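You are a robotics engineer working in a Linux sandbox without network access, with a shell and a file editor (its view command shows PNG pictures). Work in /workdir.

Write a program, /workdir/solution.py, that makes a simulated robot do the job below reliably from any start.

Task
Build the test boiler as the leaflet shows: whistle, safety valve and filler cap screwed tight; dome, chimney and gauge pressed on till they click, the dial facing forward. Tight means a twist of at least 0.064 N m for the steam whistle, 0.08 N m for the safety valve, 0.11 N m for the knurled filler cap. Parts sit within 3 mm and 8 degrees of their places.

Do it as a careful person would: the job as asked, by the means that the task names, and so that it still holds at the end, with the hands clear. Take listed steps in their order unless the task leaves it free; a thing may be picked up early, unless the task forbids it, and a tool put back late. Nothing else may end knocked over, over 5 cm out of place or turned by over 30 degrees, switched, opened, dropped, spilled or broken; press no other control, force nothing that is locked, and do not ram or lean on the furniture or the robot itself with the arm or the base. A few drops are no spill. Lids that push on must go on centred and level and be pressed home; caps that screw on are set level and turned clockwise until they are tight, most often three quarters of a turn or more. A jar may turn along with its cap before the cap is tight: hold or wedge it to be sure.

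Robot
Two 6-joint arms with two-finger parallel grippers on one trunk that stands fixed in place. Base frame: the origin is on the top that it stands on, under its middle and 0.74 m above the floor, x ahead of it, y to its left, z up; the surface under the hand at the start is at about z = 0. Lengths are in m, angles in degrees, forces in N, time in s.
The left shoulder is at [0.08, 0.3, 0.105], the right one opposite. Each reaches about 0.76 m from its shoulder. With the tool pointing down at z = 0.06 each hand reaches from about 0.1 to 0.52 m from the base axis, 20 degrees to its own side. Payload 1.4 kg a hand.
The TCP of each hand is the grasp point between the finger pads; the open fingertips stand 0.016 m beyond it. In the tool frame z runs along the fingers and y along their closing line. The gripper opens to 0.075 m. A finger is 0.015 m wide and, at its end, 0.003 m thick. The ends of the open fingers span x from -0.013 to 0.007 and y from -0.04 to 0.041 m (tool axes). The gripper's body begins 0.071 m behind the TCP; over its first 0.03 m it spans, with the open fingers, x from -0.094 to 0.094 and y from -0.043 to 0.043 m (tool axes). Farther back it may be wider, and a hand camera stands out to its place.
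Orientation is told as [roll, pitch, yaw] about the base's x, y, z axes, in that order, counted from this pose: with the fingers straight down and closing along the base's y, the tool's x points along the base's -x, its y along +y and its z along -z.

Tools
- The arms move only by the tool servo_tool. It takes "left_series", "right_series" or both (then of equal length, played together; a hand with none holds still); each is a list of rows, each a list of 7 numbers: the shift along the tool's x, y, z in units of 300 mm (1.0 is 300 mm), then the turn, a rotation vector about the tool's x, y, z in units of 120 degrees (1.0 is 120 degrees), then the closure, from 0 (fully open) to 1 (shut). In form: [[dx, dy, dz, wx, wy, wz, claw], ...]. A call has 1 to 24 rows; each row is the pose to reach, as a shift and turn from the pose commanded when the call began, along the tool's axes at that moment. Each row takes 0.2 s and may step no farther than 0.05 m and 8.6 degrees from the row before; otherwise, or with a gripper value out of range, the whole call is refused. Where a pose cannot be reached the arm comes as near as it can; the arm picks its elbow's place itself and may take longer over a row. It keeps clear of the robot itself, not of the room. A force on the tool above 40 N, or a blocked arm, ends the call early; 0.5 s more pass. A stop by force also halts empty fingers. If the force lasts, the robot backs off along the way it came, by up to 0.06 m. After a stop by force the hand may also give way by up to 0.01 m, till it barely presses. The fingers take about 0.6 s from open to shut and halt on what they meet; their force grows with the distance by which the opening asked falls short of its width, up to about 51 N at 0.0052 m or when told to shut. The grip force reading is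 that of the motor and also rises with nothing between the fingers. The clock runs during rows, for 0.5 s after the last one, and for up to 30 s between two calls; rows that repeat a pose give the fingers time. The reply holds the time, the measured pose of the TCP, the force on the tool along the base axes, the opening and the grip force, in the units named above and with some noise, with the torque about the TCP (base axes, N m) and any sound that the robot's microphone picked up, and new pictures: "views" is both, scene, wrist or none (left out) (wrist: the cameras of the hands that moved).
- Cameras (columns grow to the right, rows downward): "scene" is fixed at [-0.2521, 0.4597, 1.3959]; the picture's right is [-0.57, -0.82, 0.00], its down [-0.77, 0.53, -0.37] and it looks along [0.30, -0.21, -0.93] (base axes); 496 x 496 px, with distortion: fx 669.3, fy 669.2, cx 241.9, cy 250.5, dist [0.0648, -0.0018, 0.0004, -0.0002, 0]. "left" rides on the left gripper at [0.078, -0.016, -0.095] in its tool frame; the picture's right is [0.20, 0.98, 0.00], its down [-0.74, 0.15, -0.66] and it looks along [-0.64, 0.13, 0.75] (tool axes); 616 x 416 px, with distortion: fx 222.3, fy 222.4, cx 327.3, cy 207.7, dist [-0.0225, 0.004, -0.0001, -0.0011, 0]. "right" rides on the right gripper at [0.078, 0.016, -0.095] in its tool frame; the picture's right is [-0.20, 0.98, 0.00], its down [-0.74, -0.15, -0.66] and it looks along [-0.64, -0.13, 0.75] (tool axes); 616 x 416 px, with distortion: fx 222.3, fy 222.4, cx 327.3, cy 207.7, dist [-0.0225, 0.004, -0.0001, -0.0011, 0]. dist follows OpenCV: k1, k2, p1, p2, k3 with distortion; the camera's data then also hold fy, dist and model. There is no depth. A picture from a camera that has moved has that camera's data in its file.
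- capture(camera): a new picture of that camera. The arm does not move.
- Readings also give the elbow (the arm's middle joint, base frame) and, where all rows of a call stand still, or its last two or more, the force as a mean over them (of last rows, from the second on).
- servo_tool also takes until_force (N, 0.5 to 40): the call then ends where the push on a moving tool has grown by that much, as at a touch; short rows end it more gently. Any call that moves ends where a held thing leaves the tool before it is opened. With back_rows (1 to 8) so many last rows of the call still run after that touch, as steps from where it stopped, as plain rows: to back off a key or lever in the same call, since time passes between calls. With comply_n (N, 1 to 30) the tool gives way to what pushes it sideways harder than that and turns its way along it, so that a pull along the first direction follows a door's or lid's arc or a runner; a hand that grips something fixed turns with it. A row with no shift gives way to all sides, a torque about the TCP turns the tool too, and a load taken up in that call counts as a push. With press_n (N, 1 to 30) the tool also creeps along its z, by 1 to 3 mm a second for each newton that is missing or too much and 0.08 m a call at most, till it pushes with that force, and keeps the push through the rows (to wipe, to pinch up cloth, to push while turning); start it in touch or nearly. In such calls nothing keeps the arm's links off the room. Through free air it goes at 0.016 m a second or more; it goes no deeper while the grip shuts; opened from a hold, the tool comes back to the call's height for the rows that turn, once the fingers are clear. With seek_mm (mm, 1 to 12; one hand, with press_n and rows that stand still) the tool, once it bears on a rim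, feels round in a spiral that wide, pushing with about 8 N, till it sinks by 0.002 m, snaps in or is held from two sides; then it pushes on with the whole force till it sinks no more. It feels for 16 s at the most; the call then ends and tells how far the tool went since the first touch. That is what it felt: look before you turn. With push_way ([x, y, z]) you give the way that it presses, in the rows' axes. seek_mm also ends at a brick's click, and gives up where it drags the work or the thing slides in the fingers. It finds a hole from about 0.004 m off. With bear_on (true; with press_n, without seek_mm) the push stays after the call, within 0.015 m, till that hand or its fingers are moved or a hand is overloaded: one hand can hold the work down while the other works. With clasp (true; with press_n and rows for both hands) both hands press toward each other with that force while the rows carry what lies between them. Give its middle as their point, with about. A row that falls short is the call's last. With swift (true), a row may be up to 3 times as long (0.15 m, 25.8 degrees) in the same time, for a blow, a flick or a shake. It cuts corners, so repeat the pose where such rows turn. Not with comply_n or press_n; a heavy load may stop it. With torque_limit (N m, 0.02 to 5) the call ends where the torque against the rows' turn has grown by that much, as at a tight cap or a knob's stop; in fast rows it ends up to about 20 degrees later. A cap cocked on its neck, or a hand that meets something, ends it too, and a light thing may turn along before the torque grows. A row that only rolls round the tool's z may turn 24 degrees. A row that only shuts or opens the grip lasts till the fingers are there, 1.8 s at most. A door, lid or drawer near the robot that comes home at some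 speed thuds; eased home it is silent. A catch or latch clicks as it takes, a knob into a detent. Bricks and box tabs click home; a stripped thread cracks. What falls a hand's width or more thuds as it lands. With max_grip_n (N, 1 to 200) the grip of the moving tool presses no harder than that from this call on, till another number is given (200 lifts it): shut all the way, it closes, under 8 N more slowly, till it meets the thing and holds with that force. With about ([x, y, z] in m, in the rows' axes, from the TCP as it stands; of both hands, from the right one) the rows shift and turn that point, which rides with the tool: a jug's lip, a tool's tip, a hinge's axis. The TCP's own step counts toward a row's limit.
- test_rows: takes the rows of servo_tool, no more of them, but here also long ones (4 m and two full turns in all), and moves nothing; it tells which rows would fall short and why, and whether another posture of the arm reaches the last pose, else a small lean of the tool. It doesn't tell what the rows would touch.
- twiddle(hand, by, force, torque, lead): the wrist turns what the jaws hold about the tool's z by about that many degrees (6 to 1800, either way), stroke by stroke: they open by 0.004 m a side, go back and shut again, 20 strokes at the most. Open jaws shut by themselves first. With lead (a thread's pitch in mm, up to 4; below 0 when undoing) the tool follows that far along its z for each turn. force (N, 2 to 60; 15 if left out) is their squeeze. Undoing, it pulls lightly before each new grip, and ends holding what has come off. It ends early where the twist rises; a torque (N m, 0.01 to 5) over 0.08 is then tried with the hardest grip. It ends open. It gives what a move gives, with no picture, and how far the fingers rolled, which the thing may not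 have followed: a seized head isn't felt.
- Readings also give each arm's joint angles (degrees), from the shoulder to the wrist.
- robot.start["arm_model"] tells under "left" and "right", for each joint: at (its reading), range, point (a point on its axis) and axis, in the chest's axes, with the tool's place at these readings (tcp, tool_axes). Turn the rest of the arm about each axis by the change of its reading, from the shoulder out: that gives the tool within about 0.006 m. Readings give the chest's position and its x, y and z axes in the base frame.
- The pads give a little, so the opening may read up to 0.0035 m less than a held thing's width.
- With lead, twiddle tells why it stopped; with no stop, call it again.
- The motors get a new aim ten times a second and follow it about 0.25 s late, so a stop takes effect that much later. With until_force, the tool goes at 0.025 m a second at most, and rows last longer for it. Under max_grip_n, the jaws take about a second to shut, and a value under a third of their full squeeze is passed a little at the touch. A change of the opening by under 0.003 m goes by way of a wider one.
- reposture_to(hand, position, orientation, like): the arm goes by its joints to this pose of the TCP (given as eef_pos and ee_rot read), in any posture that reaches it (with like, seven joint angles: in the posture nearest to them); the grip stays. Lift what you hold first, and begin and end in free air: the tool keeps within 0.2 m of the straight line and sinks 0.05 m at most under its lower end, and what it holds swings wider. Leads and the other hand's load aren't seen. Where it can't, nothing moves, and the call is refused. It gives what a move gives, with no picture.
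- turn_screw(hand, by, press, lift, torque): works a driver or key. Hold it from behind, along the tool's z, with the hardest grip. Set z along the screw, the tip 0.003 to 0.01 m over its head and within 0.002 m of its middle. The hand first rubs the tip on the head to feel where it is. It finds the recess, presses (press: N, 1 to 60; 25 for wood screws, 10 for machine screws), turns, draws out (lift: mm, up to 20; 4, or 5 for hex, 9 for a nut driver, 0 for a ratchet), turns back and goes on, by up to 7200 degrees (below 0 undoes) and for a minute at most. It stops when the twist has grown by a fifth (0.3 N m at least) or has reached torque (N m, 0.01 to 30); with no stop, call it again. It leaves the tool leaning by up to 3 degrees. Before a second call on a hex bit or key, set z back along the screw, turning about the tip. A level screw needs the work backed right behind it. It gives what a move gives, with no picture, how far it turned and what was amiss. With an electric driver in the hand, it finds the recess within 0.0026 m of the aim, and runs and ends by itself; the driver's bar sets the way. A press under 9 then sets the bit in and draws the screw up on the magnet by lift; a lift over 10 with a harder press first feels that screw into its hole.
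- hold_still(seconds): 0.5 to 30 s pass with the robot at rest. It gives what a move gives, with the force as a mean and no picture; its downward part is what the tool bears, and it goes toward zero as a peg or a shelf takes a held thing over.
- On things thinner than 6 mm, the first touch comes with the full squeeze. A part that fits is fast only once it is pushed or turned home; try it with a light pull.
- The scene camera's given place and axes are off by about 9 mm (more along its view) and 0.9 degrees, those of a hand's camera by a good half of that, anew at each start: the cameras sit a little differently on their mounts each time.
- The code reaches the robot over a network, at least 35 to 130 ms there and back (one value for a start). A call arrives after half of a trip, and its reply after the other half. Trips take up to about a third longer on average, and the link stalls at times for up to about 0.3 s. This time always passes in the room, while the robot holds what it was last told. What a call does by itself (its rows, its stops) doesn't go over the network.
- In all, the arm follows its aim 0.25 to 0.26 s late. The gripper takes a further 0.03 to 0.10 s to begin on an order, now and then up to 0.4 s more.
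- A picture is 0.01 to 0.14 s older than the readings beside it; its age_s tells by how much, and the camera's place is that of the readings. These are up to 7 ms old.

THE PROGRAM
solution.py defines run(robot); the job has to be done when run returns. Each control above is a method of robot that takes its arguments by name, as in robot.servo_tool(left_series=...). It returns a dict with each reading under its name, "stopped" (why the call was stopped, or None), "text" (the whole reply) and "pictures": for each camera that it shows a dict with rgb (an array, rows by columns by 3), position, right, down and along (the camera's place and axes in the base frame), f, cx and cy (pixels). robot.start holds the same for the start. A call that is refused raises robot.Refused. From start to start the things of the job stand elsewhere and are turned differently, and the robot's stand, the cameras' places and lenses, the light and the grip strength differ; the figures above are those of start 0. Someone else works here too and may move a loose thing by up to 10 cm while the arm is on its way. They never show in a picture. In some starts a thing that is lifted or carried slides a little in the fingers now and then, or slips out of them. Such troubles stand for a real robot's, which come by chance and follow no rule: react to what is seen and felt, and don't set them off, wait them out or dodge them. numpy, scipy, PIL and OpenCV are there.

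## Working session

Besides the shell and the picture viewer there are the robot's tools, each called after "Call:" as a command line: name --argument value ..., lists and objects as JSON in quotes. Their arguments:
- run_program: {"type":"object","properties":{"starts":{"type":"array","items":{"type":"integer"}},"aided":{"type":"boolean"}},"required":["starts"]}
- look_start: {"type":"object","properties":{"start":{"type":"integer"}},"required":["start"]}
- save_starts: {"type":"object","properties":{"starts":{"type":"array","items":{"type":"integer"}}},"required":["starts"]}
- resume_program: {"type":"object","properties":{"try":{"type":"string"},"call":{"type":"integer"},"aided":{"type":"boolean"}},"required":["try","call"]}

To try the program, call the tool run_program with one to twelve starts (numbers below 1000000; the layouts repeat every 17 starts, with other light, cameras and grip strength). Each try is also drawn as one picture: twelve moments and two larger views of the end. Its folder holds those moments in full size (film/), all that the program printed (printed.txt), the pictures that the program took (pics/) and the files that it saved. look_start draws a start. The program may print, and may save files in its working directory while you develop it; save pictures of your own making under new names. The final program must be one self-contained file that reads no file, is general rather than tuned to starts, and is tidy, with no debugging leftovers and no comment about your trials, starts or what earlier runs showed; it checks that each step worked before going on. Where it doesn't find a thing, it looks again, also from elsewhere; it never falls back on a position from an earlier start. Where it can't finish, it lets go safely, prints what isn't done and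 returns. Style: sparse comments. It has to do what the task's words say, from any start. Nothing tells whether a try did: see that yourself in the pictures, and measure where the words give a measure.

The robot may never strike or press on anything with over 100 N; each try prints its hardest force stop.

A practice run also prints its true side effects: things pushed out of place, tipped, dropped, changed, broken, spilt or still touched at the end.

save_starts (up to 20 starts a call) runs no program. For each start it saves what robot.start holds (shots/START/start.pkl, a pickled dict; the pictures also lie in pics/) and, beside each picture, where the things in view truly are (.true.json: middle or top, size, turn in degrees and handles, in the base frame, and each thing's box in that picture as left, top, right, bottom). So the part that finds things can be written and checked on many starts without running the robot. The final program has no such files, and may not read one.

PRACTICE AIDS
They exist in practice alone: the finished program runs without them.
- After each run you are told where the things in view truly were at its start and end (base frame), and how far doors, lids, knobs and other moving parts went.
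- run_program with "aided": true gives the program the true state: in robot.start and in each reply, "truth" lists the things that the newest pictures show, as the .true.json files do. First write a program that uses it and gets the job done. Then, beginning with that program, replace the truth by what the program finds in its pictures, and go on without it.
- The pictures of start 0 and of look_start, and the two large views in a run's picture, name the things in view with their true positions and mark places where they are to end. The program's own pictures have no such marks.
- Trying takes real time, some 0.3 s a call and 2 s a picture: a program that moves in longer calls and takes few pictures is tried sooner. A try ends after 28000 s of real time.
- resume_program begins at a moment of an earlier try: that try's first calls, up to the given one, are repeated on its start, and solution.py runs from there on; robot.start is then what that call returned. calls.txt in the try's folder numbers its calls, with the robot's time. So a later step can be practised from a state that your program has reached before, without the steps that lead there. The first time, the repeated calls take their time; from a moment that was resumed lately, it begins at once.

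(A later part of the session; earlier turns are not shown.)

```bash
cd /workdir; cat src/a_shapes.py src/b_vision.py
```

```text
"""Builds the test boiler: burner, barrel, three screwed and three pressed fittings.

Known shapes are fitted to the edges in the hand cameras' pictures. One Kalman filter holds the places of all
things together with the errors of the arms, and the joints' friction is fed forward for fine moves.
"""
import heapq

import cv2
import numpy as np
from scipy.spatial.transform import Rotation

MM = 1e-3
DEG = np.pi / 180
EYE = np.eye(4)
DOWN = np.diag([-1., 1., -1., 1.])


class Trouble(Exception):
    pass


class Stopped(Trouble):
    pass


# ---------------------------------------------------------------- poses

def pose(R, p=(0, 0, 0)):
    T = np.eye(4)
    T[:3, :3], T[:3, 3] = R, p
    return T


def twist(v):
    return pose(cv2.Rodrigues(np.array(v[3:], float))[0], v[:3])


def untwist(T):
    return np.r_[T[:3, 3], Rotation.from_matrix(T[:3, :3]).as_rotvec()]


def shift(x=0., y=0., z=0.):
    return pose(np.eye(3), (x, y, z))


def turn(x=0., y=0., z=0.):
    return twist([0, 0, 0, x, y, z])


def inv(T):
    return pose(T[:3, :3].T, -T[:3, :3].T @ T[:3, 3])


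def apply(T, X):
    return np.asarray(X) @ T[:3, :3].T + T[:3, 3]


def between(A, B):
    return untwist(inv(A) @ B)


def adjoint(T):
    R = T[:3, :3]
    return np.block([[R, np.cross(T[:3, 3], R.T).T], [np.zeros((3, 3)), R]])


def heading(T):
    return np.arctan2(-T[0, 1], T[1, 1])


def wrap(angle, period=2 * np.pi):
    return (angle + period / 2) % period - period / 2


def norm(v):
    return np.linalg.norm(v, axis=-1)


def unit(v):
    return v / np.maximum(norm(v), 1e-12)[..., None]


def spread(shifts, turns):
    """Six standard deviations from millimetres and degrees."""
    return np.r_[np.broadcast_to(shifts, 3) * MM, np.broadcast_to(turns, 3) * DEG]


# ---------------------------------------------------------------- shapes, in millimetres

def box(stuff, xs, ys, zs):
    ring = np.array([[xs[i], ys[j]] for i, j in ((0, 0), (1, 0), (1, 1), (0, 1))], float)
    return (stuff, *(np.c_[ring, [z] * 4] for z in zs))


def cone(stuff, radii, ends, at=(0, 0), axis=2, sides=24):
    a = np.arange(sides) * 2 * np.pi / sides
    ring = np.c_[np.cos(a), np.sin(a)] * (1 + 3.3 / sides ** 2 if sides > 6 else 1)
    rings = (np.c_[ring * r + at, [h] * sides] for r, h in zip(np.broadcast_to(radii, 2), ends))
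    return (stuff, *(np.roll(r, axis + 1, 1) for r in rings))


def nut(flats, height):
    return cone('brass', flats / np.sqrt(3), (0, height), sides=6)


class Shape:
    """A union of convex prisms, with points sampled along their edges."""

    def __init__(self, solids, counts=None):
        parts, self.counts = [], []
        for k, (_, a, b) in enumerate(solids):
            n, a, b = len(a), a * MM, b * MM
            a1, b1, i = np.roll(a, -1, 0), np.roll(b, -1, 0), np.arange(n)
            normals = unit(np.vstack([np.cross(b1 - a, b - a1), np.cross(a, a1).sum(0), np.cross(b, b1).sum(0)]))
            on = np.vstack([(a + a1 + b + b1) / 4, a.mean(0), b.mean(0)])
            normals *= np.sign(((on - on[-2:].mean(0)) * normals).sum(1))[:, None]
            start, run = np.vstack([a, b, a]), np.vstack([a1 - a, b1 - b, b - a])
            count = counts[k] if counts else np.maximum(1, np.round(norm(run) / MM)).astype(int)
            self.counts.append(count)
            e = np.repeat(np.arange(3 * n), count)
            step = run[e] / count[e, None]
            place = np.arange(len(e)) - (np.cumsum(count) - count)[e] + .5
            faces = np.c_[np.r_[i, i, i], np.r_[[n] * n, [n + 1] * n, (i - 1) % n]]
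            parts.append((normals, (normals * on).sum(1), start[e] + step * place[:, None], step, normals[faces[e]]))
        self.normals, self.offsets, self.points, self.steps, self.flanks = map(np.concatenate, zip(*parts))
        sizes = [len(p[0]) for p in parts]
        self.first = np.cumsum(sizes) - sizes
        self.stuff = np.repeat([STUFFS.index(s[0]) for s in solids], sizes)
        self.sharp = (self.flanks[:, 0] * self.flanks[:, 1]).sum(1) < .85
        self.bounds = np.array([self.points.min(0) - MM, self.points.max(0) + MM])

    def cast(self, eye, rays):
        """Depth and face at which each ray enters the shape; depth 9 for a miss."""
        depth, face = np.full(len(rays), 9.), np.zeros(len(rays), int)
        slabs = (self.bounds - eye)[:, None] / (rays + 1e-12)
        near = slabs.min(0).max(1) < slabs.max(0).min(1)
        if near.any():
            slope = (rays[near] @ self.normals.T + 1e-12).astype(np.float32)
            t = (self.offsets - self.normals @ eye).astype(np.float32) / slope
            entries = np.where(slope < 0, t, np.float32(-9))
            enter = np.maximum.reduceat(entries, self.first, 1)
            leave = np.minimum.reduceat(np.where(slope > 0, t, np.float32(9)), self.first, 1)
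            enter[(enter > leave) | (enter < 0)] = 9
            depth[near] = least = enter.min(1)
            face[near] = (entries == least[:, None]).argmax(1)
        return depth, face

    def distance(self, points):
        """Lower bound of the distance of each point from the shape."""
        return np.maximum.reduceat(points @ self.normals.T - self.offsets, self.first, 1).min(1)


# Brightness, redness and yellowness of each material.
LOOKS = dict(black=(.75, 0, 0), wood=(1.15, .45, .1), table=(1.65, .17, .22), tray=(1.75, .02, .05),
             copper=(1.3, .55, .3), brass=(1.45, .2, .55), steel=(1.5, .02, .03), red=(1.2, 1., .05),
             white=(1.9, .02, .04), finger=(.9, .03, .03))
STUFFS = list(LOOKS)
COLOURS = np.array(list(LOOKS.values()))

WORKS_X, POST_AT, PLATE_Z, CRADLE_Z = -10.4, (119., -30.2), 12., 36.
BUSH_Z, STUD_Z, COLLAR_Z = 67.6, 76., 52.
# Place along the barrel, radius of the stud and radius of its bush.
STUDS = dict(chimney=(-87.1, 8., 13.7), whistle=(-44.5, 2.5, 9.3), dome=(0., 10.6, 14.8), valve=(44.5, 3.05, 9.3),
             cap=(87.1, 4.1, 9.3))


def coarse(stuff, a, b):
    """The same solid with eight sides at most, grown to hold it."""
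    if len(a) < 16:
        return stuff, a, b
    return (stuff, *(ring.mean(0) + 1.07 * (ring[::len(ring) // 8] - ring.mean(0)) for ring in (a, b)))


def skin(solids, pitch):
    """Points spread over the sides of the solids, in metres."""
    points = []
    for _, a, b in solids:
        for t in np.linspace(0, 1, int(norm(b - a).max() / pitch) + 2):
            ring = a + t * (b - a)
            for p, q in zip(ring, np.roll(ring, -1, 0)):
                points += list(np.linspace(p, q, int(norm(q - p) / pitch) + 1, endpoint=False))
    return np.array(points) * MM


def firebox_solids():
    solids = [box('wood', (-135, 135), (-52, 52), (0, PLATE_Z))]
    for s in (-1, 1):
        for xs, ys, zs in (((53, 89.6), (-26, 26), (PLATE_Z, CRADLE_Z)), ((86.6, 89.6), (-26, 26), (CRADLE_Z, 42.8)),
                           ((53, 89.6), (23, 26), (CRADLE_Z, 42.8)), ((53, 89.6), (-26, -23), (CRADLE_Z, 42.8)),
                           ((-53, 53), (16, 26), (PLATE_Z, 16.6)), ((28, 31), (-16, 16), (PLATE_Z, 16.6))):
            solids.append(box('black', WORKS_X + s * np.array(xs), s * np.array(ys), zs))
    return solids + [cone('brass', 9, (PLATE_Z, 15.5), POST_AT), cone('copper', 3.2, (15.5, 47), POST_AT, sides=16),
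                     cone('brass', 8, (47, COLLAR_Z), POST_AT), cone('brass', 3.55, (COLLAR_Z, 58.7), POST_AT),
                     cone('brass', (3.55, 2.3), (58.7, 60), POST_AT)]


def barrel_solids():
    shell = [('copper', 27.8, (-64, 103)), ('copper', (27.8, 25.3), (103, 105)), ('black', 28.1, (-104.6, -68))]
    shell += [('brass', 28.2, (x - 2, x + 2)) for x in (-65.9, -22.3, 22.3, 65.9)]
    solids = [cone(*ring, at=(0, 37.2), axis=0, sides=40) for ring in shell]
    solids.append(box('black', (-85.7, 85.7), (-21, 21), (0, 17)))
    for name, (x, stud, bush) in STUDS.items():
        solids += [cone('black' if name == 'chimney' else 'brass', bush, (57, BUSH_Z), (x, 0)),
                   cone('copper' if stud > 6 else 'brass', stud, (BUSH_Z, STUD_Z), (x, 0))]
    return solids


def finger_solids(gap):
    sections = ((16, 5.4, -5.7, 0, 3), (-10.9, 6.2, -28.5, .6, 7), (-53.9, 6.3, -67.3, 3.5, 24.5))
    solids = []
    for s in (-1, 1):
        rings = [box('', (back, front), (s * (gap / 2 + inner), s * (gap / 2 + outer)), (z,))[1]
                 for z, front, back, inner, outer in sections]
        solids += [('finger', a, b) for a, b in zip(rings, rings[1:])]
    return solids


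SOLIDS = dict(
    leaflet=[('white', *(np.array([[x, -96, 0], [x, 96, 0], [x, 38, 265]], float) for x in (-210, 210)))],
    firebox=firebox_solids(),
    barrel=barrel_solids(),
    burner=[box('brass', (-27, 27), (-15, 15), (0, 15.3)), box('white', (-25.5, 25.5), (-13.3, 13.3), (15.3, 16)),
            *(cone('black', .7, (16, 16.02), (5 * i, 5 * j - 7.5), sides=8) for i in range(-4, 5) for j in range(4))],
    whistle=[nut(14, 10.5), cone('brass', 3, (10.5, 14), sides=12), cone('steel', 5.9, (14, 35.7)),
             cone('steel', (5.9, 3), (35.7, 39))],
    valve=[nut(15.4, 11), cone('brass', 7, (11, 16.3)), cone('black', 4.5, (16.3, 29.4), sides=12),
           cone('red', 7, (29.4, 31.8))],
    cap=[nut(17.8, 10), cone('brass', 10.75, (10, 19.2))],
    dome=[cone('brass', 14.85, (0, 16.7)), cone('brass', (14.85, 13.6), (16.7, 21.2)), cone('brass', (13.6, 7), (21.2, 28))],
    chimney=[cone('black', 13.95, (0, .6)), cone('black', (13.95, 10.85), (.6, 2.8)), cone('black', 10.85, (2.8, 63.3)),
             cone('copper', (10.95, 14), (63.3, 71.8)), cone('black', 8, (71.8, 71.82))],
    gauge=[nut(16, 10.7), cone('brass', 3, (10.7, 15), sides=12), cone('brass', 15.4, (-6.2, 5.6), (29.1, 0), axis=1),
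           cone('white', 14.8, (-6.4, -6.2), (29.1, 0), axis=1)])
SHAPES = {name: Shape(solids) for name, solids in SOLIDS.items()}
HULLS = {name: Shape([coarse(*s) for s in solids if norm(s[2] - s[1]).max() > .5]) for name, solids in SOLIDS.items()}


# ---------------------------------------------------------------- pictures

class Picture:
    def __init__(self, shot):
        self.rgb = shot['rgb']
        self.size = np.array(self.rgb.shape[1::-1])
        self.focal = np.array([shot['f'], shot.get('fy', shot['f'])])
        self.centre = np.array([shot['cx'], shot['cy']])
        self.lens = np.array(shot.get('dist', np.zeros(5)), float)
        axes = np.array([shot['right'], shot['down'], shot['along']]).T
        self.given = pose(Rotation.from_matrix(axes).as_matrix(), shot['position'])
        r, g, b = np.moveaxis(self.rgb.astype(np.float32) / 255, 2, 0)
        self.look = np.dstack([2 * np.sqrt(.3 * r + .59 * g + .11 * b + .02),
                               2 * (r - g) / (r + g + .15), 1.2 * (g - b) / (g + b + .15)])
        self.hidden = np.zeros(self.rgb.shape[:2], bool)
        self.slopes = {}

    def project(self, X):
        x, y = np.moveaxis(np.clip(X[..., :2] / np.maximum(X[..., 2:], 1e-3), -2.5, 2.5), -1, 0)
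        k1, k2, p1, p2, k3 = self.lens
        r2 = x * x + y * y
        g = 1 + r2 * (k1 + r2 * (k2 + r2 * k3))
        return np.stack([x * g + 2 * p1 * x * y + p2 * (r2 + 2 * x * x),
                         y * g + 2 * p2 * x * y + p1 * (r2 + 2 * y * y)], -1) * self.focal + self.centre

    def rays(self, pixels):
        u = cv2.undistortPoints((np.reshape(pixels, (-1, 1, 2)) - self.centre) / self.focal, np.eye(3), self.lens)
        return unit(np.c_[u[:, 0], np.ones(len(u))])

    def shows(self, pixels):
        u = np.clip(pixels.round().astype(int), 0, self.size - 1)
        return ((u > 2) & (u < self.size - 3)).all(-1) & ~self.hidden[u[..., 1], u[..., 0]]

    def sample(self, pixels):
        return cv2.remap(self.look, pixels.astype(np.float32), None, cv2.INTER_LINEAR, borderMode=cv2.BORDER_REPLICATE)

    def gradients(self, blur):
        """Blurred unit gradients of the three channels, and their direction regardless of sign."""
        if blur not in self.slopes:
            smooth = cv2.GaussianBlur(self.look, (0, 0), .8)
            gx, gy = (cv2.Sobel(smooth, cv2.CV_32F, dx, 1 - dx) / 8 for dx in (1, 0))
            size = np.sqrt((gx ** 2 + gy ** 2).sum(2, keepdims=True) + .04 ** 2)
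            gx, gy = gx / size, gy / size
            g = np.dstack([gx, gy, (gx ** 2 - gy ** 2).sum(2), 2 * (gx * gy).sum(2)])
            g[self.hidden] = 0
            g = cv2.GaussianBlur(g, (0, 0), blur) * np.float32(np.hypot(1, blur / 1.5))
            g[[0, -1]] = g[:, [0, -1]] = 0
            self.slopes[blur] = g
        return self.slopes[blur]


class Outline:
    """The edges that a shape at T (in the camera's frame) shows, with other shapes around it."""

    def __init__(self, picture, shape, T, others=(), ground='table'):
        self.picture, self.T = picture, T
        facing = ((inv(T)[:3, 3] - shape.points)[:, None] * shape.flanks).sum(2) > 0
        i = np.flatnonzero((facing[:, 0] ^ facing[:, 1]) | (facing[:, 0] & shape.sharp))
        X = apply(T, shape.points[i])
        pixels = picture.project(X)
        along = picture.project(apply(T, shape.points[i] + shape.steps[i])) - pixels
        keep = (X[:, 2] > .015) & picture.shows(pixels) & (i * .618034 % 1 < norm(along) / 1.5)
        i, X, pixels, across = i[keep], X[keep], pixels[keep], unit(along[keep, ::-1] * [1, -1])
        n = len(i)
        depth, stuff, normal = np.full(3 * n, 9.), np.full(3 * n, STUFFS.index(ground)), np.zeros((3 * n, 3))
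        if n:
            rays = np.vstack([unit(X), picture.rays(pixels - .6 * across), picture.rays(pixels + .6 * across)])
            for other, at in [(shape, T), *others]:
                d, face = other.cast(inv(at)[:3, 3], rays @ at[:3, :3])
                near = d < depth
                depth[near], stuff[near] = d[near], other.stuff[face[near]]
                normal[near] = other.normals[face[near]] @ at[:3, :3].T
        depth, stuff, normal = depth.reshape(3, n), stuff.reshape(3, n), normal.reshape(3, n, 3)
        keep = (stuff[1] != stuff[2]) | ((normal[1] * normal[2]).sum(1) < .85) | (abs(depth[1] - depth[2]) > .008)
        keep &= depth[0] > norm(X) - .4 * MM
        self.index, self.pixels, self.across = i[keep], pixels[keep], across[keep]
        self.points = shape.points[self.index]
        change = COLOURS[stuff[2, keep]] - COLOURS[stuff[1, keep]]
        self.change, self.contrast = unit(change), np.clip(norm(change) / .5, .2, 1)

    def __len__(self):
        return len(self.index)

    def flow(self):
        """Pixel motion of each edge point for the six motions of the shape."""
        moved = [self.picture.project(apply(self.T @ twist(e * 1e-5), self.points)) for e in np.eye(6)]
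        return (np.stack(moved, 2) - self.pixels[..., None]) / 1e-5

    def peaks(self, reach):
        """Offsets and weights of the picture's strongest edges across each edge point."""
        s = np.arange(-reach - .5, reach + .51, .5)
        line = self.pixels[:, None] + s[:, None] * self.across[:, None]
        aside = self.across[:, None, ::-1] * [.8, -.8]
        look = sum(self.picture.sample(line + k * aside) for k in (-1, 0, 1)) / 3
        slope = look[:, 2:] - look[:, :-2]
        size = norm(slope)
        agrees = np.clip(.35 + (slope * self.change[:, None]).sum(2) / (size + 1e-6), .03, 1)
        agrees = np.where(self.change.any(1)[:, None], agrees, .7)
        a, b, c = size[:, :-2], size[:, 1:-1], size[:, 2:]
        weight = ((b >= a) & (b > c)) * agrees[:, 1:-1] * b ** 2 / (b ** 2 + .09 ** 2)
        offset = s[2:-2] + .5 * np.clip((a - c) / (2 * (a - 2 * b + c) - 1e-9), -.5, .5)
        best = np.argsort(-weight, 1)[:, :6]
        return np.take_along_axis(offset, best, 1), np.take_along_axis(weight, best, 1)

    def rate(self, pixels, pick, blur):
        """How well the picked edge points match the picture when moved to each row of pixels."""
        n, d = self.across[pick], self.change[pick]
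        wanted = np.c_[.6 * d * n[:, :1], .6 * d * n[:, 1:], .4 * (n[:, 0] ** 2 - n[:, 1] ** 2), .8 * n[:, 0] * n[:, 1]]
        u = np.clip(pixels + .5, 0, self.picture.size - 1).astype(int)
        found = self.picture.gradients(blur)[u[..., 1], u[..., 0]]
        return found.reshape(len(u), -1) @ wanted.astype(np.float32).ravel() / len(pick)

    def some(self, count):
        return np.unique(np.linspace(0, len(self) - 1, count).astype(int))


def pull(offsets, weights, moved, width):
    near = weights * np.exp(-.5 * ((offsets - moved[:, None]) / width) ** 2)
    total = near.sum(1)
    return (near * offsets).sum(1) / (total + 1e-9), np.minimum(total, 1)


class Fit:
    """Moves a shape from `start` onto the picture's edges, under a prior around `expected`."""

    def __init__(self, draw, start, expected, cov, widths):
        self.T, self.score, self.count, self.merit, self.surprise = start, 0., 0, -9., 0.
        prior = np.linalg.inv(cov)
        for width in widths:
            edges = draw(self.T)
            if len(edges) < 12:
                self.score = 0.
                return
            offsets, weights = edges.peaks(int(2 * width + 2))
            J = np.einsum('nij,ni->nj', edges.flow(), edges.across)
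            away, x = between(expected, self.T), np.zeros(6)
            for k in range(6):
                target, hit = pull(offsets, weights, J @ x, width * (1 - .06 * k))
                trust = hit / (hit + .15) * .15 / min(width, 1.5) ** 2
                self.info = J.T @ (J * trust[:, None])
                x = np.linalg.solve(self.info + prior, J.T @ (trust * target) - prior @ away)
            self.T, self.score, self.count = self.T @ twist(x), np.average(hit, weights=edges.contrast), len(edges)
        self.surprise = np.sqrt((away + x) @ prior @ (away + x))
        self.merit = self.score - .004 * self.surprise ** 2


def track(draw, expected, cov):
    """Searches the likely poses along the directions that show most, then refines the best of them."""
    edges = draw(expected)
    if len(edges) < 12:
        return Fit(draw, expected, expected, cov, [1])
    pick, root = edges.some(120), np.linalg.cholesky(cov)
    flow = edges.flow()[pick] @ root
    power, ways = np.linalg.eigh(np.einsum('nij,nik->jk', flow, flow) / len(pick))
    reach = 3 * np.sqrt(np.maximum(power, 0))
    if reach[-1] < 2.5:
        return Fit(draw, expected, expected, cov, (1.2, .8))
    pitch = 1.5
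    while np.prod(2 * np.round(reach / pitch) + 1) > 20000:
        pitch *= 1.2
    axes = [np.linspace(-3, 3, 2 * n + 1) if n else [0.] for n in np.round(reach / pitch).astype(int)]
    z = np.stack(np.meshgrid(*axes, indexing='ij'), -1).reshape(-1, 6) @ ways.T
    z = z[norm(z) < 4.2]
    blur, moves = max(1., round(pitch * .6)), flow.reshape(-1, 6).T
    rates = np.concatenate([edges.rate(edges.pixels[pick] + (part @ moves).reshape(len(part), -1, 2), pick, blur)
                            for part in np.array_split(z, len(z) // 2000 + 1)]) - .003 * norm(z) ** 2
    widths = [w for w in (5, 3.2, 2) if w < 1.2 * pitch] + [1.4, 1., .8]
    fits, top = [], rates.max()
    while len(fits) < 3 and rates.max() >= top - .2 * abs(top):
        best = z[rates.argmax()]
        fits.append(Fit(draw, expected @ twist(root @ best), expected, cov, widths))
        rates[norm((z - best) @ ways * reach / 3) < 2 * pitch] = -9
    return max(fits, key=lambda fit: fit.merit)
```

```bash
cd /workdir; cat src/c_world.py src/d_arm.py
```

```text
# ---------------------------------------------------------------- what is known

def doubts(doubt, frame=EYE):
    """Covariance of a thing's pose from deviations along the axes of a frame that rides on it."""
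    G = adjoint(frame) * doubt
    return G @ G.T


class Swell:
    """How much too large a thing's model is, which makes the thing seem farther off."""

    def __init__(self, world):
        self.value, self.slot = 0., world.enter(self, [.007])

    def nudge(self, error):
        self.value += error[0]


class Thing:
    """A rigid thing whose pose is held relative to a parent: an arm, another thing, or the room."""

    def __init__(self, world, name, T, doubt, parent=None, ground='table'):
        self.world, self.name, self.shape, self.hull = world, name, SHAPES.get(name), HULLS.get(name)
        self.local, self.parent, self.ground = T, parent, ground
        self.slot, self.swell = world.enter(self, doubt), Swell(world)
        self.jolt, self.steady = None, False

    @property
    def pose(self):
        return self.parent.pose @ self.local if self.parent else self.local

    def jacobian(self):
        A = adjoint(inv(self.local)) @ self.parent.jacobian() if self.parent else np.zeros((6, len(self.world.cov)))
        A[:, self.slot] += np.eye(6)
        return A

    def nudge(self, error):
        self.local = self.local @ twist(error)

    def spin(self, yaw):
        """Turns the thing's own frame about its z, with its doubts."""
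        F = np.eye(len(self.world.cov))
        F[self.slot, self.slot] = adjoint(turn(z=-yaw))
        self.local, self.world.cov = self.local @ turn(z=yaw), F @ self.world.cov @ F.T

    def loosen(self, doubt, frame=EYE):
        self.world.cov[self.slot, self.slot] += doubts(doubt, frame)

    def loosen_depth(self, camera):
        """Doubts how far the thing is from the camera, but not how it looks there."""
        g = np.zeros(len(self.world.cov))
        g[self.slot][:3] = self.shape.bounds.mean(0) - (inv(self.pose) @ camera.pose)[:3, 3]
        g[self.swell.slot] = -1
        self.world.cov += np.outer(g, g) * .03 ** 2

    def forget(self, T, doubt, parent=None):
        self.local, self.parent = T, parent
        self.world.cov[self.slot] = self.world.cov[:, self.slot] = 0
        self.loosen(doubt)

    def attach(self, parent):
        self.local, A = self.world.relation(parent, self)
        F = np.eye(len(self.world.cov))
        F[self.slot] = A
        self.world.cov, self.parent = F @ self.world.cov @ F.T, parent


class World:
    def __init__(self):
        self.cov, self.members, self.things = np.zeros((0, 0)), [], {}

    def enter(self, member, doubt):
        n = len(self.cov)
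        self.cov = np.pad(self.cov, (0, len(doubt)))
        self.cov[n:, n:] = np.diag(np.square(doubt))
        self.members.append(member)
        return slice(n, len(self.cov))

    @staticmethod
    def relation(frame, thing):
        """Pose of a thing in another's frame (None: the room), and how it depends on the filter's errors."""
        if frame is None:
            return thing.pose, thing.jacobian()
        T = inv(frame.pose) @ thing.pose
        return T, thing.jacobian() - adjoint(inv(T)) @ frame.jacobian()

    def sighting(self, camera, thing):
        """Like relation, for the pose at which the thing's model would look as the thing does."""
        T, A = self.relation(camera, thing)
        ray = thing.shape.bounds.mean(0) - inv(T)[:3, 3]
        A[:3, thing.swell.slot] += ray[:, None]
        return T @ shift(*ray * thing.swell.value), A

    def nudge(self, error):
        for member in self.members:
            member.nudge(error[member.slot])

    def measure(self, A, residual, noise):
        gain = self.cov @ A.T @ np.linalg.inv(A @ self.cov @ A.T + np.diag(np.square(noise)))
        self.nudge(gain @ residual)
        self.shrink(gain @ A @ self.cov)

    def shrink(self, amount):
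        self.cov = self.cov - (amount + amount.T) / 2

    def assume(self, frame, thing, T, noise, point=EYE):
        """Takes in that a point of the thing lies at T in the frame; infinite noise leaves that freedom alone."""
        now, A = self.relation(frame, thing)
        known = np.isfinite(noise)
        self.measure((adjoint(inv(point)) @ A)[known], between(now @ point, T)[known], noise[known])

    def match(self, picture, camera, thing, extras, jolt=None):
        """Fits a thing in a picture; with a jolt, as if it had that much more doubt."""
        T, A = self.sighting(camera, thing)
        view = inv(camera.pose)
        others = [(t.shape, view @ t.pose) for t in self.things.values() if t is not thing] + list(extras)
        middle = shift(*thing.shape.bounds.mean(0))
        ray = unit(inv(T @ middle)[:3, 3]) * .5 * MM * (1 + .04 / norm(np.ptp(thing.shape.bounds, axis=0)))
        floor = adjoint(middle) @ np.c_[np.diag(spread(.12, .08)), np.r_[ray, 0, 0, 0]]
        cov = A @ self.cov @ A.T + floor @ floor.T + (0 if jolt is None else jolt)
        fit = track(lambda at: Outline(picture, thing.shape, at, others, thing.ground), T, cov)
        fit.cov, fit.jolt, fit.good = cov, jolt, fit.score > (.17 if jolt is None else .25) and fit.surprise < 6
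        return fit

    def accept(self, camera, thing, fit):
        if fit.jolt is not None:
            self.cov[thing.slot, thing.slot] += fit.jolt
        T, A = self.sighting(camera, thing)
        link = self.cov @ A.T
        gain = link @ np.linalg.inv(fit.cov)
        goal = T @ twist(A @ gain @ between(T, fit.T))
        self.nudge(gain @ between(T, fit.T))
        self.nudge(gain @ between(self.sighting(camera, thing)[0], goal))
        self.shrink(link @ fit.info @ np.linalg.inv(np.eye(6) + fit.cov @ fit.info) @ link.T)

    def spot(self, picture, camera, thing, extras=()):
        """Takes in where a picture shows a thing: near its known place, or else after the jolt that it may have had."""
        fit = self.match(picture, camera, thing, extras)
        fit.jolted = False
        if thing.jolt is not None:
            wide = self.match(picture, camera, thing, extras, thing.jolt)
            fit.gain = wide.merit - fit.merit  #DBG
            if wide.good and (wide.merit > fit.merit + .07):
                wide.gain = fit.gain  #DBG
                fit, wide.jolted = wide, True
        if fit.good and (fit.jolted or not thing.steady):
            self.accept(camera, thing, fit)
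        return fit


# ---------------------------------------------------------------- arms

FULL_GAP = 75 * MM
DRAG = np.array([.55, .9, 1.1, 1.1, 1., .95]) * DEG
STIFFNESS = np.array([80, 80, 80, 10, 10, 10])
BACKLASH, SPARE = .2 * DEG, 4 * DEG
FOLDED = np.array([0, -15, 65, 85, 90, 0]) * DEG
# Doubts on: joint offsets, sag, backlash, two terms of eccentricity, the base, the tool and a local remainder.
ARM_DOUBT = np.r_[[.03] * 6, [.08] * 6, [.003] * 6, [.008] * 12, spread(9, .5), spread(5, 1), spread(.7, .18)]
LOCAL = slice(42, 48)


class Chain:
    def __init__(self, start, name):
        model, chest = start['arm_model'][name], np.array(start['chest position'])
        self.real = norm(np.array(model['axis'])) > .5
        self.zero, self.limits = (np.array(model[key])[self.real] * DEG for key in ('at', 'range'))
        self.points = np.array(model['point'])[self.real] + chest
        self.axes = unit(np.array(model['axis'])[self.real])
        self.tool = pose(Rotation.from_matrix(np.array(model['tool_axes']).T).as_matrix(), model['tcp'] + chest)

    def links(self, q):
        T, frames = EYE, []
        for point, axis, angle in zip(self.points, self.axes, q - self.zero):
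            R = cv2.Rodrigues(axis * angle)[0]
            T = T @ pose(R, point - R @ point)
            frames.append(T)
        return np.array(frames)

    def rods(self, q):
        """Foot, upper arm, forearm and hand, each as two ends and a radius."""
        frames, foot = self.links(q), self.points[0] * [1, 1, 0]
        joints = [apply(frames[k], self.points[k + 1]) for k in range(3)] + [(frames[-1] @ self.tool)[:3, 3]]
        return [(foot + [0, -.073, .042], foot + [0, .073, .042], .045), *zip(joints, joints[1:], (.05, .05, .08))]

    def forward(self, q):
        """The tool's pose and its Jacobian along the tool's own axes."""
        frames = self.links(q)
        T = frames[-1] @ self.tool
        axes = np.einsum('nij,nj->ni', frames[:, :3, :3], self.axes)
        levers = T[:3, 3] - np.einsum('nij,nj->ni', frames[:, :3, :3], self.points) - frames[:, :3, 3]
        return T, np.c_[np.cross(axes, levers) @ T[:3, :3], axes @ T[:3, :3]].T

    def inverse(self, goal, q, margin=0.):
        """Joint angles near q that reach the goal, or None."""
        low, high = (self.limits + [margin, -margin]).T
        scale, last = np.array([1, 1, 1, .2, .2, .2]), np.inf
        for _ in range(40):
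            T, J = self.forward(q)
            error, J = between(T, goal) * scale, J * scale[:, None]
            if norm(error) < 1e-5 and (low <= q).all() and (q <= high).all():
                return q
            if abs(norm(error) - last) < 1e-3 * norm(error):
                break
            last = norm(error)
            step = np.linalg.solve(J.T @ J + 1e-5 * np.eye(6), J.T @ error)
            q = np.clip(q + step * min(1, .4 / (abs(step).max() + 1e-12)), low, high)
        return None


class Arm:
    """One arm with its hand and camera. `pose` is where the tool truly is, as far as the filter knows."""

    def __init__(self, robot, world, name):
        self.robot, self.world, self.name = robot, world, name
        self.chain, self.outward = Chain(robot.start, name), 1 if name == 'left' else -1
        self.errors = np.zeros(len(ARM_DOUBT))
        self.slot = world.enter(self, ARM_DOUBT)
        self.q = np.array(robot.start[name + '_joint angles'])[self.chain.real] * DEG
        self.slack, self.way, self.drag = np.zeros(6), np.zeros(6), DRAG.copy()
        self.drag_cov = np.tile(np.diag([.1, .2]) ** 2 * DEG ** 2, (6, 1, 1))
        self.load, self.held, self.push, self.astray, self.heard = None, 0., np.zeros(3), False, ''
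        self.read(robot.start)
        self.aim, self.opening = self.q.copy(), self.gap
        self.picture = Picture(robot.start['pictures'][name])
        self.camera = Thing(world, 'camera', inv(self.chain.forward(self.q)[0]) @ self.picture.given, spread(5, .35), self)
        raised = (self.stance(0, reach, height, lean * DEG)
                  for reach in (.15, .2, .27, .36) for height, lean in ((.1, 0), (.15, 0), (.19, 15), (.24, 30)))
        self.cruising = [q for q in map(self.posture, raised) if q is not None]

    def read(self, reply):
        R = Rotation.from_euler('xyz', reply[self.name + '_ee_rot'], degrees=True).as_matrix()
        rough = np.array(reply[self.name + '_joint angles'])[self.chain.real] * DEG
        T, J = self.chain.forward(rough)
        weight = 1 / spread(.04, .04)
        miss = between(T, pose(R, reply[self.name + '_eef_pos']) @ DOWN)
        rows = np.vstack([J * weight[:, None], np.eye(6) / (.15 * DEG)])
        q = rough + np.linalg.lstsq(rows, np.r_[miss * weight, np.zeros(6)], rcond=None)[0]
        self.drift(norm(q - self.q))
        self.reply, self.q, self.gap = reply, q, reply[self.name + '_finger_gap']
        self.force, self.moment = (np.array(reply[self.name + key]) for key in ('_wrist_force', '_moment'))
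        self.heard += ''.join(line for line in reply.get('text', '').splitlines() if line.startswith('heard'))

    def drift(self, travel):
        """The local remainder of the arm's error fades as the joints move."""
        keep = np.exp(-travel / (50 * DEG))
        i = np.arange(self.slot.start, self.slot.stop)[LOCAL]
        self.errors[LOCAL] *= keep
        self.world.cov[i] *= keep
        self.world.cov[:, i] *= keep
        self.world.cov[i, i] += (1 - keep ** 2) * ARM_DOUBT[LOCAL] ** 2

    def nudge(self, error):
        self.errors += error

    def causes(self, q, slack):
        T, J = self.chain.forward(q)
        up = T[2, :3]
        return np.array([np.ones(6), up @ J[:3] + np.cross([-.044, 0, -.15], up) @ J[3:], slack, np.sin(q), np.cos(q)])

    def bent(self, q, slack):
        T, J = self.chain.forward(q + (self.errors[:30].reshape(5, 6) * self.causes(q, slack)).sum(0))
        return twist(self.errors[30:36]) @ T @ twist(self.errors[36:42] + self.errors[LOCAL]), J

    @property
    def pose(self):
        return self.bent(self.q, self.slack)[0]

    def jacobian(self):
        T, J = self.bent(self.q, self.slack)
        A = np.zeros((6, len(self.world.cov)))
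        A[:, self.slot] = np.hstack([*(J * c for c in self.causes(self.q, self.slack)), adjoint(inv(T)), np.eye(6), np.eye(6)])
        return A

    def solve(self, goal, q, slack=None, margin=1.5 * DEG):
        """Joint readings near q at which the tool truly is at the goal, or None."""
        for leeway in (-10 * DEG, -10 * DEG, margin):
            flaw = inv(self.bent(q, self.slack if slack is None else slack)[0]) @ self.chain.forward(q)[0]
            q = self.chain.inverse(goal @ flaw, q, leeway)
            if q is None:
                break
        return q

    def posture(self, goal, spare=SPARE):
        """Joint readings for a goal anywhere, with some travel to spare, or None."""
        away = goal[:3, 3] + [-.044, 0, -.15] @ goal[:3, :3].T - self.chain.points[0]
        bearing = np.arctan2(away[1], away[0])
        side = np.sign(self.chain.axes[0, 2])
        q = np.array([side * bearing, 10 * DEG, 110 * DEG, 60 * DEG, 90 * DEG, side * wrap(bearing - heading(goal))])
        return self.solve(goal, q, np.zeros(6), spare) if abs(q[5]) < 135 * DEG and norm(away) < .62 else None

    def need(self, goal, near=None):
        q = self.solve(goal, self.q if near is None else near, np.zeros(6))
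        if q is None:
            raise Trouble(f'the {self.name} arm cannot reach its goal')
        return q

    def line(self, goals, pace=1.):
        """Joint path along straight lines through the goals; it may cut corners that are out of reach."""
        here, path = self.pose, [self.q]
        for goal in goals:
            step = between(here, goal)
            count = int(max(norm(step[:3]) / .03, norm(step[3:]) / (6 * DEG)) / pace) + 1
            for k in range(1, count + 1):
                q = self.solve(here @ twist(step * k / count), path[-1])
                path += [] if q is None else [q]
            here = goal
        if q is None:
            raise Trouble(f'the {self.name} arm cannot reach its goal')
        return path[1:]

    def series(self, aims):
        origin, claw = self.chain.forward(self.aim)[0], float(np.clip(1 - self.opening / FULL_GAP, 0, 1))
        rows = [np.zeros(6)]
        for aim in aims:
            row = between(origin, self.chain.forward(aim)[0])
            if norm(row[3:] - rows[-1][3:]) > np.pi:
                row[3:] -= 2 * np.pi * unit(row[3:])
            rows.append(row)
        return {self.name + '_series': [[*map(float, row / spread(300, 120)), claw] for row in rows[1:]]}

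    def allows(self, path):
        """Asks the robot whether it would follow the path without meeting itself."""
        pick = np.unique(np.linspace(0, len(path) - 1, 24).round().astype(int))
        return 'fall short:' not in self.robot.test_rows(**self.series([path[i] for i in pick]))['text']

    def send(self, aims, **options):
        """Plays joint aims as rows, cut into allowed steps and calls."""
        rows, waiting = [self.aim], [np.clip(aim, *(self.chain.limits + [.3 * DEG, -.3 * DEG]).T) for aim in aims]
        while waiting:
            step = between(self.chain.forward(rows[-1])[0], self.chain.forward(waiting[0])[0])
            if norm(step[:3]) < .048 and norm(step[3:]) < 8.3 * DEG:
                rows.append(waiting.pop(0))
            else:
                waiting.insert(0, (rows[-1] + waiting[0]) / 2)
        while len(rows) > 1:
            turned = np.cumsum(abs(np.diff(rows[:25], axis=0)).sum(1))
            count = 24 if np.ptp(rows[:25], axis=0).sum() < 2 else max(1, int((turned < 2).sum()))
            self.read(self.robot.servo_tool(**self.series(rows[1:count + 1]), **options))
            rows = rows[min(count, len(rows) - 1):]
            self.aim = rows[0]
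            if self.reply['stopped'] or 'as far as the arm can' in self.reply['text']:
                self.lose_aim()
                dbg(self, 'STOP', extra(self.reply))  #DBG
                raise Stopped(f'the {self.name} arm was stopped')
            if self.load and self.gap < self.held - 5 * MM:
                raise Stopped(f'the {self.load.name} has slipped')

    def lose_aim(self):
        self.aim, self.astray = self.q.copy(), True
        self.drag_cov[:, 0, :] = self.drag_cov[:, :, 0] = 0
        self.drag_cov[:, 0, 0] = (3 * self.drag) ** 2

    def strain(self, q):
        """How far the joints must be led to give the force `push` at the load."""
        if not self.push.any():
            return np.zeros(6)
        T, J = self.bent(q, self.slack)
        force, point = self.push @ T[:3, :3], apply(self.load.local, self.load.shape.bounds.mean(0))
        return (force @ J[:3] + np.cross(point, force) @ J[3:]) / STIFFNESS

    def drive(self, path, rest=2, free=True):
        """Follows a joint path, leading each joint by its friction; free moves also teach that friction."""
        q, slack, aims = self.q, self.slack, []
        lead, way = .6 * np.clip(self.aim - self.strain(q) - q, -self.drag, self.drag), np.zeros(6)
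        for target in path:
            moving = abs(target - q) > .02 * DEG
            way = np.where(moving, np.sign(target - q), way)
            lead = np.where(moving, way * self.drag, lead)
            slack = np.clip(slack + (target - q) * moving / BACKLASH, -1, 1)
            q = np.where(moving, target, q)
            aims.append(q + lead + self.strain(q))
        before = self.q
        self.send(aims + aims[-1:] * rest)
        self.slack = np.clip(self.slack + (self.q - before) / BACKLASH, -1, 1) if len(path) == 1 else slack
        if free:
            self.learn(way, way != 0, norm(self.q - before), .25 * DEG)

    def learn(self, way, moved, travel, noise):
        """Updates each joint's friction, and the aim that the motors are taken to hold."""
        self.aim, lag = self.aim.copy(), self.aim - self.strain(self.q) - self.q
        for j, cov in enumerate(self.drag_cov):
            cov += np.eye(2) * (.025 * DEG + .002 * travel) ** 2
            if moved[j]:
                h = np.array([1, -way[j]])
                gain = cov @ h / (h @ cov @ h + noise ** 2)
                offset, more = gain * (way[j] * self.drag[j] - lag[j])
                self.aim[j] += offset
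                self.drag[j] = np.clip(self.drag[j] + more, .5 * DRAG[j], 2 * DRAG[j])
                cov -= np.outer(gain, h @ cov)

    def dither(self, q):
        """Rocks the joints about q with a fading swing, which leaves them there in spite of their friction."""
        J = self.chain.forward(q)[1]
        sways = [np.array([1, a, b, c, d, 1]) * self.drag for a in (1, -1) for b in (1, -1) for c in (1, -1) for d in (1, -1)]
        sway = min(sways, key=lambda s: norm(J[:3] @ s))
        swings = np.repeat(np.linspace(1.7, .3, 11) * (-1) ** np.arange(11), 2)
        middle = q + self.strain(q)
        self.send([middle + swing * sway for swing in swings] + [middle])
        self.slack, self.astray = np.zeros(6), False
        self.learn(np.zeros(6), np.ones(6), 0, .07 * DEG)

    def follow(self, path, free=True):
        last = path[-2] if len(path) > 1 else self.q
        if abs(path[-1] - last).max() > 1.5 * DEG:
            path = [*path[:-1], last + .8 * (path[-1] - last), path[-1]]
        self.drive(path, free=free)

    def move(self, *goals, pace=1., free=True):
        self.follow(self.line(goals, pace), free)

    def miss(self, goal):
        error = between(self.pose, goal)
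        return max(norm(error[:3]), norm(error[3:]) * .06)

    def settle(self, goal, within):
        if self.miss(goal) > 3 * MM:
            self.move(goal)
        if self.miss(goal) > within:
            self.dither(self.need(goal))

    def grip(self, opening, force=200):
        self.opening = opening
        self.send([self.aim] * 3, max_grip_n=force)

    def fingers(self):
        return Shape(finger_solids(self.gap / MM))

    def calibrate(self):
        """Finds the camera's place on the hand from the fingers in its picture."""
        self.picture.hidden[305:] = True
        fingers = Thing(self.world, 'fingers', EYE, spread(.1, .05), self)
        fingers.shape = self.fingers()
        return self.world.spot(self.picture, self.camera, fingers)

    def look(self, *things):
        """Takes a picture and fits these things in it, the largest first."""
        self.picture = Picture(self.robot.capture(camera=self.name)['pictures'][self.name])
        self.picture.hidden[305:] = True
        self.extras = [(self.fingers(), inv(self.camera.local))]
        return [self.spot(thing) for thing in things]

    def spot(self, thing):
        return self.world.spot(self.picture, self.camera, thing, self.extras)

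    def orient(self, thing):
        """Finds which way a fitting's hexagon faces in the last picture."""
        start, yaws, scores = thing.local, np.arange(6) * 10 * DEG, []
        for yaw in yaws:
            thing.local = start @ turn(z=yaw)
            scores.append(self.world.match(self.picture, self.camera, thing, self.extras).score)
        thing.local = start
        thing.spin(np.angle(np.exp(6j * yaws) @ scores) / 6)
        dbg(self, 'orient', np.array(scores), vec(between(start, thing.local))[5])  #DBG

    def stance(self, bearing, reach, height, lean=0., roll=0.):
        """A tool pose over the table, told from the arm's foot; with lean the fingers point outward."""
        place = shift(*self.chain.points[0, :2]) @ turn(z=bearing) @ shift(reach, 0, height)
        return place @ turn(y=-lean) @ turn(z=roll) @ DOWN
```

```bash
cd /workdir; cat src/e_space.py src/f_parts.py src/i_job.py
```

```text
# ---------------------------------------------------------------- free space

PALM = np.vstack([skin([box('', (-94, 40), (-43, 43), (-71, -130)), box('', (40, 96), (-43, 43), (-78, -130))], 16),
                  skin([cone('', 60, (-160, -290), (-44, 0), sides=8)], 50)])
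# The left hand as balls (x, y, z, radius), for keeping clear of the robot itself.
BALLS = np.array([[85, -20, -142, 17], [-34, -5, -177, 33], [-53, 25, -59, 39], [-69, -40, -66, 25], [4, 41, -1, 3],
                  [3, -38, 3, 5], [-4, 52, -62, 14], [-8, -40, -57, 24]]) * MM
MAST = np.array([[.021, 0, 0], [-.072, 0, .3]])
SELF_MARGIN, WAY_MARGIN = 8 * MM, 16 * MM
SIDESTEPS = [twist(sign * step) for step in np.diag(spread((5, 2, 5), 3))[:5] for sign in (1, -1)]


def gap_to_rod(points, a, b):
    t = np.clip((points - a) @ (b - a) / ((b - a) @ (b - a)), 0, 1)
    return norm(points - a - t[:, None] * (b - a))


class Space:
    """The room that a hand has, at one opening and with what it carries, among the things as they now stand."""

    def __init__(self, arm, gap, load=None, without=(), extra=()):
        self.arm = arm
        self.cloud = np.vstack([skin(finger_solids(gap / MM), 7), PALM])
        if load:
            self.cloud = np.vstack([self.cloud, apply(load.local, load.hull.points[::4])])
        things = [(t.hull, t.pose) for t in arm.world.things.values() if t is not load and t not in without]
        self.blocks = [(hull, inv(T)) for hull, T in things + list(extra)]
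        self.balls = BALLS[:, :3] * [1, arm.outward, 1]
        self.rods = [(*MAST, .032), *arm.other.chain.rods(FOLDED)]

    def own_room(self, q):
        chain = self.arm.chain
        balls = apply(chain.forward(q)[0], self.balls)
        return min((gap_to_rod(balls, a, b) - r - BALLS[:, 3]).min() for a, b, r in chain.rods(q)[:2] + self.rods)

    def room_at(self, T):
        cloud = apply(T, self.cloud)
        room = min(cloud[:, 2].min(), .04)
        for hull, back in self.blocks:
            points = apply(back, cloud)
            near = ((points > hull.bounds[0] - room) & (points < hull.bounds[1] + room)).all(1)
            if near.any():
                room = min(room, hull.distance(points[near]).min())
        return room

    def leg(self, a, b):
        step = between(self.arm.chain.forward(a)[0], self.arm.chain.forward(b)[0])
        count = int(max(norm(step[:3]) / .025, norm(step[3:]) / (6 * DEG), abs(b - a).max() / (6 * DEG))) + 1
        return [a + (b - a) * k / count for k in range(1, count + 1)]

    def passable(self, path, ends):
        """Near its ends a way may be as tight as they are; farther off it must keep the full margin."""
        for q in path:
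            T = self.arm.bent(q, np.zeros(6))[0]
            far = [norm(T[:3, 3] - at) for at, _, _ in ends]
            if self.own_room(q) < min(SELF_MARGIN, *(own + .05 * d - MM for d, (_, _, own) in zip(far, ends))):
                return False
            if self.room_at(T) < min(WAY_MARGIN, *(room + .15 * d - MM for d, (_, room, _) in zip(far, ends))):
                return False
        return True

    def end(self, q):
        T = self.arm.bent(q, np.zeros(6))[0]
        return T[:3, 3], self.room_at(T), self.own_room(q)

    def exit(self, start, q, wanted=20 * MM):
        """Tool poses that lead from a tight place out to free room, straight up if that will do, and the joints there."""
        least, own = min(self.room_at(start), 4 * MM) - MM, min(self.own_room(q), SELF_MARGIN) - MM
        spare = min(SPARE, abs(q[:, None] - self.arm.chain.limits).min() - .3 * DEG)
        queue, seen, best, best_room = [(0., 0, [start], q)], set(), ([start], q), -np.inf
        while queue and len(seen) < 600 and best_room < wanted:
            _, _, path, q = heapq.heappop(queue)
            T = path[-1]
            key = tuple((between(start, T) / spread((3, 1.5, 3), 2)).round())
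            if key in seen:
                continue
            seen.add(key)
            room = self.room_at(T)
            q = self.arm.solve(T, q, np.zeros(6), spare) if room > least else None
            if q is None or self.own_room(q) < own:
                continue
            if room > best_room + .5 * MM:
                best, best_room = (path, q), room
            for k, U in enumerate([above(T, 5 * MM)] + [T @ step for step in SIDESTEPS]):
                aside = norm((U - start)[:2, 3]) + .06 * norm(between(start, U)[3:])
                heapq.heappush(queue, (.3 * aside - U[2, 3] - 2 * room, 20 * len(seen) + k, path + [U], q))
        return best

    def route(self, goal, straight=True):
        """A clear joint path from where the arm is, straight or by way of raised postures."""
        arm, start = self.arm, self.arm.q
        ends, known = [self.end(start), self.end(goal)], {}

        def clear(a, b):
            key = a.tobytes() + b.tobytes()
            if key not in known:
                known[key] = self.passable([a + (b - a) * t for t in fractions(2 * len(self.leg(a, b)))], ends)
            return known[key]

        def raised(t):
            middle = start + (goal - start) * t
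            return [np.r_[middle[0], q[1:5], middle[5]] for q in arm.cruising]

        ways = [[]] * straight + [[v] for t in (0, .25, .5, .75, 1) for v in raised(t)]
        ways += [[v, w] for v in raised(0) for w in raised(1)]
        ways.sort(key=lambda way: norm(np.diff([start, *way, goal], axis=0) * [1, 1, 1, .6, .6, .3]).sum())
        for way in ways:
            legs = list(zip([start, *way], [*way, goal]))
            if all(clear(a, b) for a, b in legs):
                path = [q for a, b in legs for q in self.leg(a, b) + [b]][:-1]
                if arm.allows(path):
                    return path
        raise Trouble(f'the {arm.name} arm finds no way to its goal')


def fractions(count):
    """Even steps from 0 to 1, in an order that meets an obstacle early."""
    return sorted(np.arange(1, count + 1) / count, key=lambda t: (t * count * .618034) % 1)


# ---------------------------------------------------------------- the parts and how to hold them

FINGER_TIP = 16 * MM
ALL_ROUND = range(0, 360, 15)
ANY = np.inf


def above(T, height):
    return shift(z=height) @ T


def level(T):
    return shift(*T[:3, 3]) @ turn(z=heading(T))


class Side:
    """A way to close the jaws on a part: their yaw, its width there, and whether they set it upright and turn it."""

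    def __init__(self, yaw, width, rights=True, turns=True):
        self.yaw, self.width, self.rights = yaw * DEG, width * MM, rights
        self.play = spread((ANY, .3, ANY), (.4 if rights else ANY, ANY, .4 if turns else ANY))


class Foot:
    """The half size of a part that lies between lips, how far inside them to aim, and the pitch that clears the far one."""

    def __init__(self, half, leeway, pitch):
        self.half, self.leeway, self.pitch = np.array(half) * MM, np.array(leeway) * MM, pitch


class Part:
    """Where a part belongs, how deep it engages, and the ways to hold it."""

    def __init__(self, name, base, seat, depth, hold, sides, spins, leans=(0, 10, -10, 20, -20, 30), banks=(0,),
                 bite=7, force=200, weight=0., torque=None, clicks=False, foot=None):
        self.name, self.base, self.seat, self.depth = name, base, shift(*np.array(seat) * MM), depth * MM
        self.spins, self.force, self.weight, self.torque, self.clicks = spins, force, weight, torque, clicks
        self.round, self.release = len(spins) > 2, (10 if torque else 7) * MM
        self.tilts = sorted(((lean, bank) for lean in leans for bank in banks), key=norm)
        self.hold, self.bite, self.sides, self.foot = hold, bite * MM, sides, foot

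    def contact(self, side, bank):
        return shift(z=self.hold * MM) @ turn(z=side.yaw) @ turn(x=bank * DEG) @ DOWN

    def grasp(self, contact, lean=0):
        return contact @ turn(y=lean * DEG) @ shift(z=self.bite - FINGER_TIP)


def both(yaw, width, **more):
    return [Side(yaw, width, **more), Side(yaw + 180, width, **more)]


def fitting(name, hold, width, **more):
    sides = [Side(yaw, width, turns=False) for yaw in ALL_ROUND]
    return Part(name, 'barrel', (STUDS[name][0], 0, BUSH_Z - .3), STUD_Z - BUSH_Z + .3, hold, sides, ALL_ROUND, **more)


PARTS = [
    Part('burner', 'firebox', (WORKS_X, 0, PLATE_Z), 4.6, 16, both(90, 54) + both(0, 30), (0, 180), force=25,
         foot=Foot((27, 15), (3, 3), 5)),
    Part('barrel', 'firebox', (WORKS_X, 0, CRADLE_Z), 6.8, 37.2, both(0, 56, rights=False), (0,), (0, 10, -10, 20, -20),
         (0, 10, -10, 18, -18), bite=11, weight=6., foot=Foot((86, 22), (7, 4), 3)),
    fitting('whistle', 24, 12, torque=.064),
    fitting('valve', 24, 14, torque=.08),
    fitting('cap', 14, 22, torque=.11),
    fitting('dome', 13, 29.6, clicks=True),
    fitting('chimney', 22, 21.6, clicks=True),
    Part('gauge', 'firebox', (*POST_AT, COLLAR_Z), 8, 29.1, both(0, 12) + both(90, 31, rights=False), (0,),
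         banks=(0, 12, -12, 24, -24, 30, -30), bite=5, clicks=True)]


class Plan:
    def __init__(self, arm, side, contact, grasp, spin):
        self.arm, self.side, self.contact, self.grasp, self.spin = arm, side, contact, grasp, spin


def ease(space, goals, enough, spare=SPARE):
    """From 0 to 1, how freely the hand stands at all of the goals; 0 if it cannot."""
    worst = 1.
    for goal in goals:
        q = space.arm.posture(goal, spare)
        if q is None:
            return 0.
        limits = space.arm.chain.limits
        worst = min(worst, (space.own_room(q) - SELF_MARGIN) / .02, (space.room_at(goal) - 1.5 * MM) / enough,
                    min(q[5] - limits[5, 0], limits[5, 1] - q[5]) / (25 * DEG))
        if worst < -.2:
            return 0.
    return worst if worst > .1 else .1 * np.exp(10 * (worst - .1))


def opening_for(width):
    return min(width + 18 * MM, FULL_GAP)


def choose(arms, part, thing, seat):
    """The easiest way to take the thing and set it on the seat with one grasp, or None."""
    best, best_value, spaces = None, 0., {}

    def space(arm, gap, *without):
        key = arm.name, gap
        if key not in spaces:
            spaces[key] = Space(arm, gap, without=[thing])
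        return spaces[key]

    for lean, bank in part.tilts:
        worth = 1 / (1 + np.hypot(lean, bank) / 25)
        for arm in arms:
            setting = {}
            for side in part.sides:
                if bank and side.rights:
                    continue
                contact, width = part.contact(side, bank), side.width
                grasp = part.grasp(contact, lean)
                if worth <= best_value:
                    return best
                at = level(thing.pose) @ grasp
                taking = ease(space(arm, opening_for(width)), [at, above(at, 15 * MM)], 8 * MM)
                if taking * worth <= best_value:
                    continue
                for spin in part.spins:
                    goal = seat @ turn(z=spin * DEG) @ grasp
                    key = round(heading(goal) / DEG) % 360 if part.round else (spin, side)
                    if key not in setting:
                        goals = [above(goal, part.depth + 6 * MM), goal]
                        goals += [seat @ turn(z=(spin + t) * DEG) @ part.grasp(contact) for t in (-25, 25) if part.torque]
                        setting[key] = ease(space(arm, width + part.release), goals, 2 * MM if part.name == 'burner' else 6 * MM)
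                    straight = 1 - .1 * abs(wrap(heading(goal) - bearing(arm, goal))) - .03 * abs(wrap(heading(at) - bearing(arm, at)))
                    value = min(taking, setting[key]) * worth * straight
                    if value > best_value:
                        best, best_value = Plan(arm, side, contact, grasp, spin * DEG), value
    return best


def bearing(arm, T):
    return np.arctan2(*(T[:3, 3] - arm.chain.points[0])[1::-1])


# ---------------------------------------------------------------- the job

class Job:
    def __init__(self, robot):
        self.robot, self.world = robot, World()
        self.things, self.works, self.working = self.world.things, [], None
        self.arms = [Arm(robot, self.world, name) for name in ('left', 'right')]
        for arm, other in zip(self.arms, self.arms[::-1]):
            arm.other = other
            arm.calibrate()

    def leave(self, arm):
        """Draws the hand out to free room."""
        for _ in range(4):
            try:
                way = Space(arm, arm.gap, arm.load).exit(arm.pose, arm.q)[0][1:]
                if way:
                    arm.move(*way, free=False)
                if arm.astray:
                    arm.dither(arm.q)
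                return
            except Stopped:
                continue
        raise Trouble(f'the {arm.name} hand cannot get clear')

    def travel(self, arm, q):
        if self.working not in (None, arm):
            self.park()
        self.working = arm
        for straight in (True, False):
            try:
                arm.follow(Space(arm, arm.gap, arm.load).route(q, straight))
                dbg(arm, 'travelled', ((q - arm.q) / DEG).round(1))  #DBG
                return
            except Stopped:
                self.leave(arm)
        raise Trouble(f'the {arm.name} arm is held up on its way')

    def park(self):
        self.leave(self.working)
        self.travel(self.working, FOLDED)

    def survey(self):
        for arm in self.arms:
            for bearing, reach, roll in ((0, .19, 80), (0, .17, 0), (-55, .19, 0)):
                self.travel(arm, arm.posture(arm.stance(bearing * DEG * arm.outward, reach, .15, 0, roll * DEG * arm.outward)))
                arm.look()

    def plan(self, part):
        plan = choose(self.arms, part, self.things[part.name], self.things[part.base].pose @ part.seat)
        if plan is None:
            raise Trouble(f'no arm can take the {part.name} to its place')
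        return Step(self, part, plan)
```

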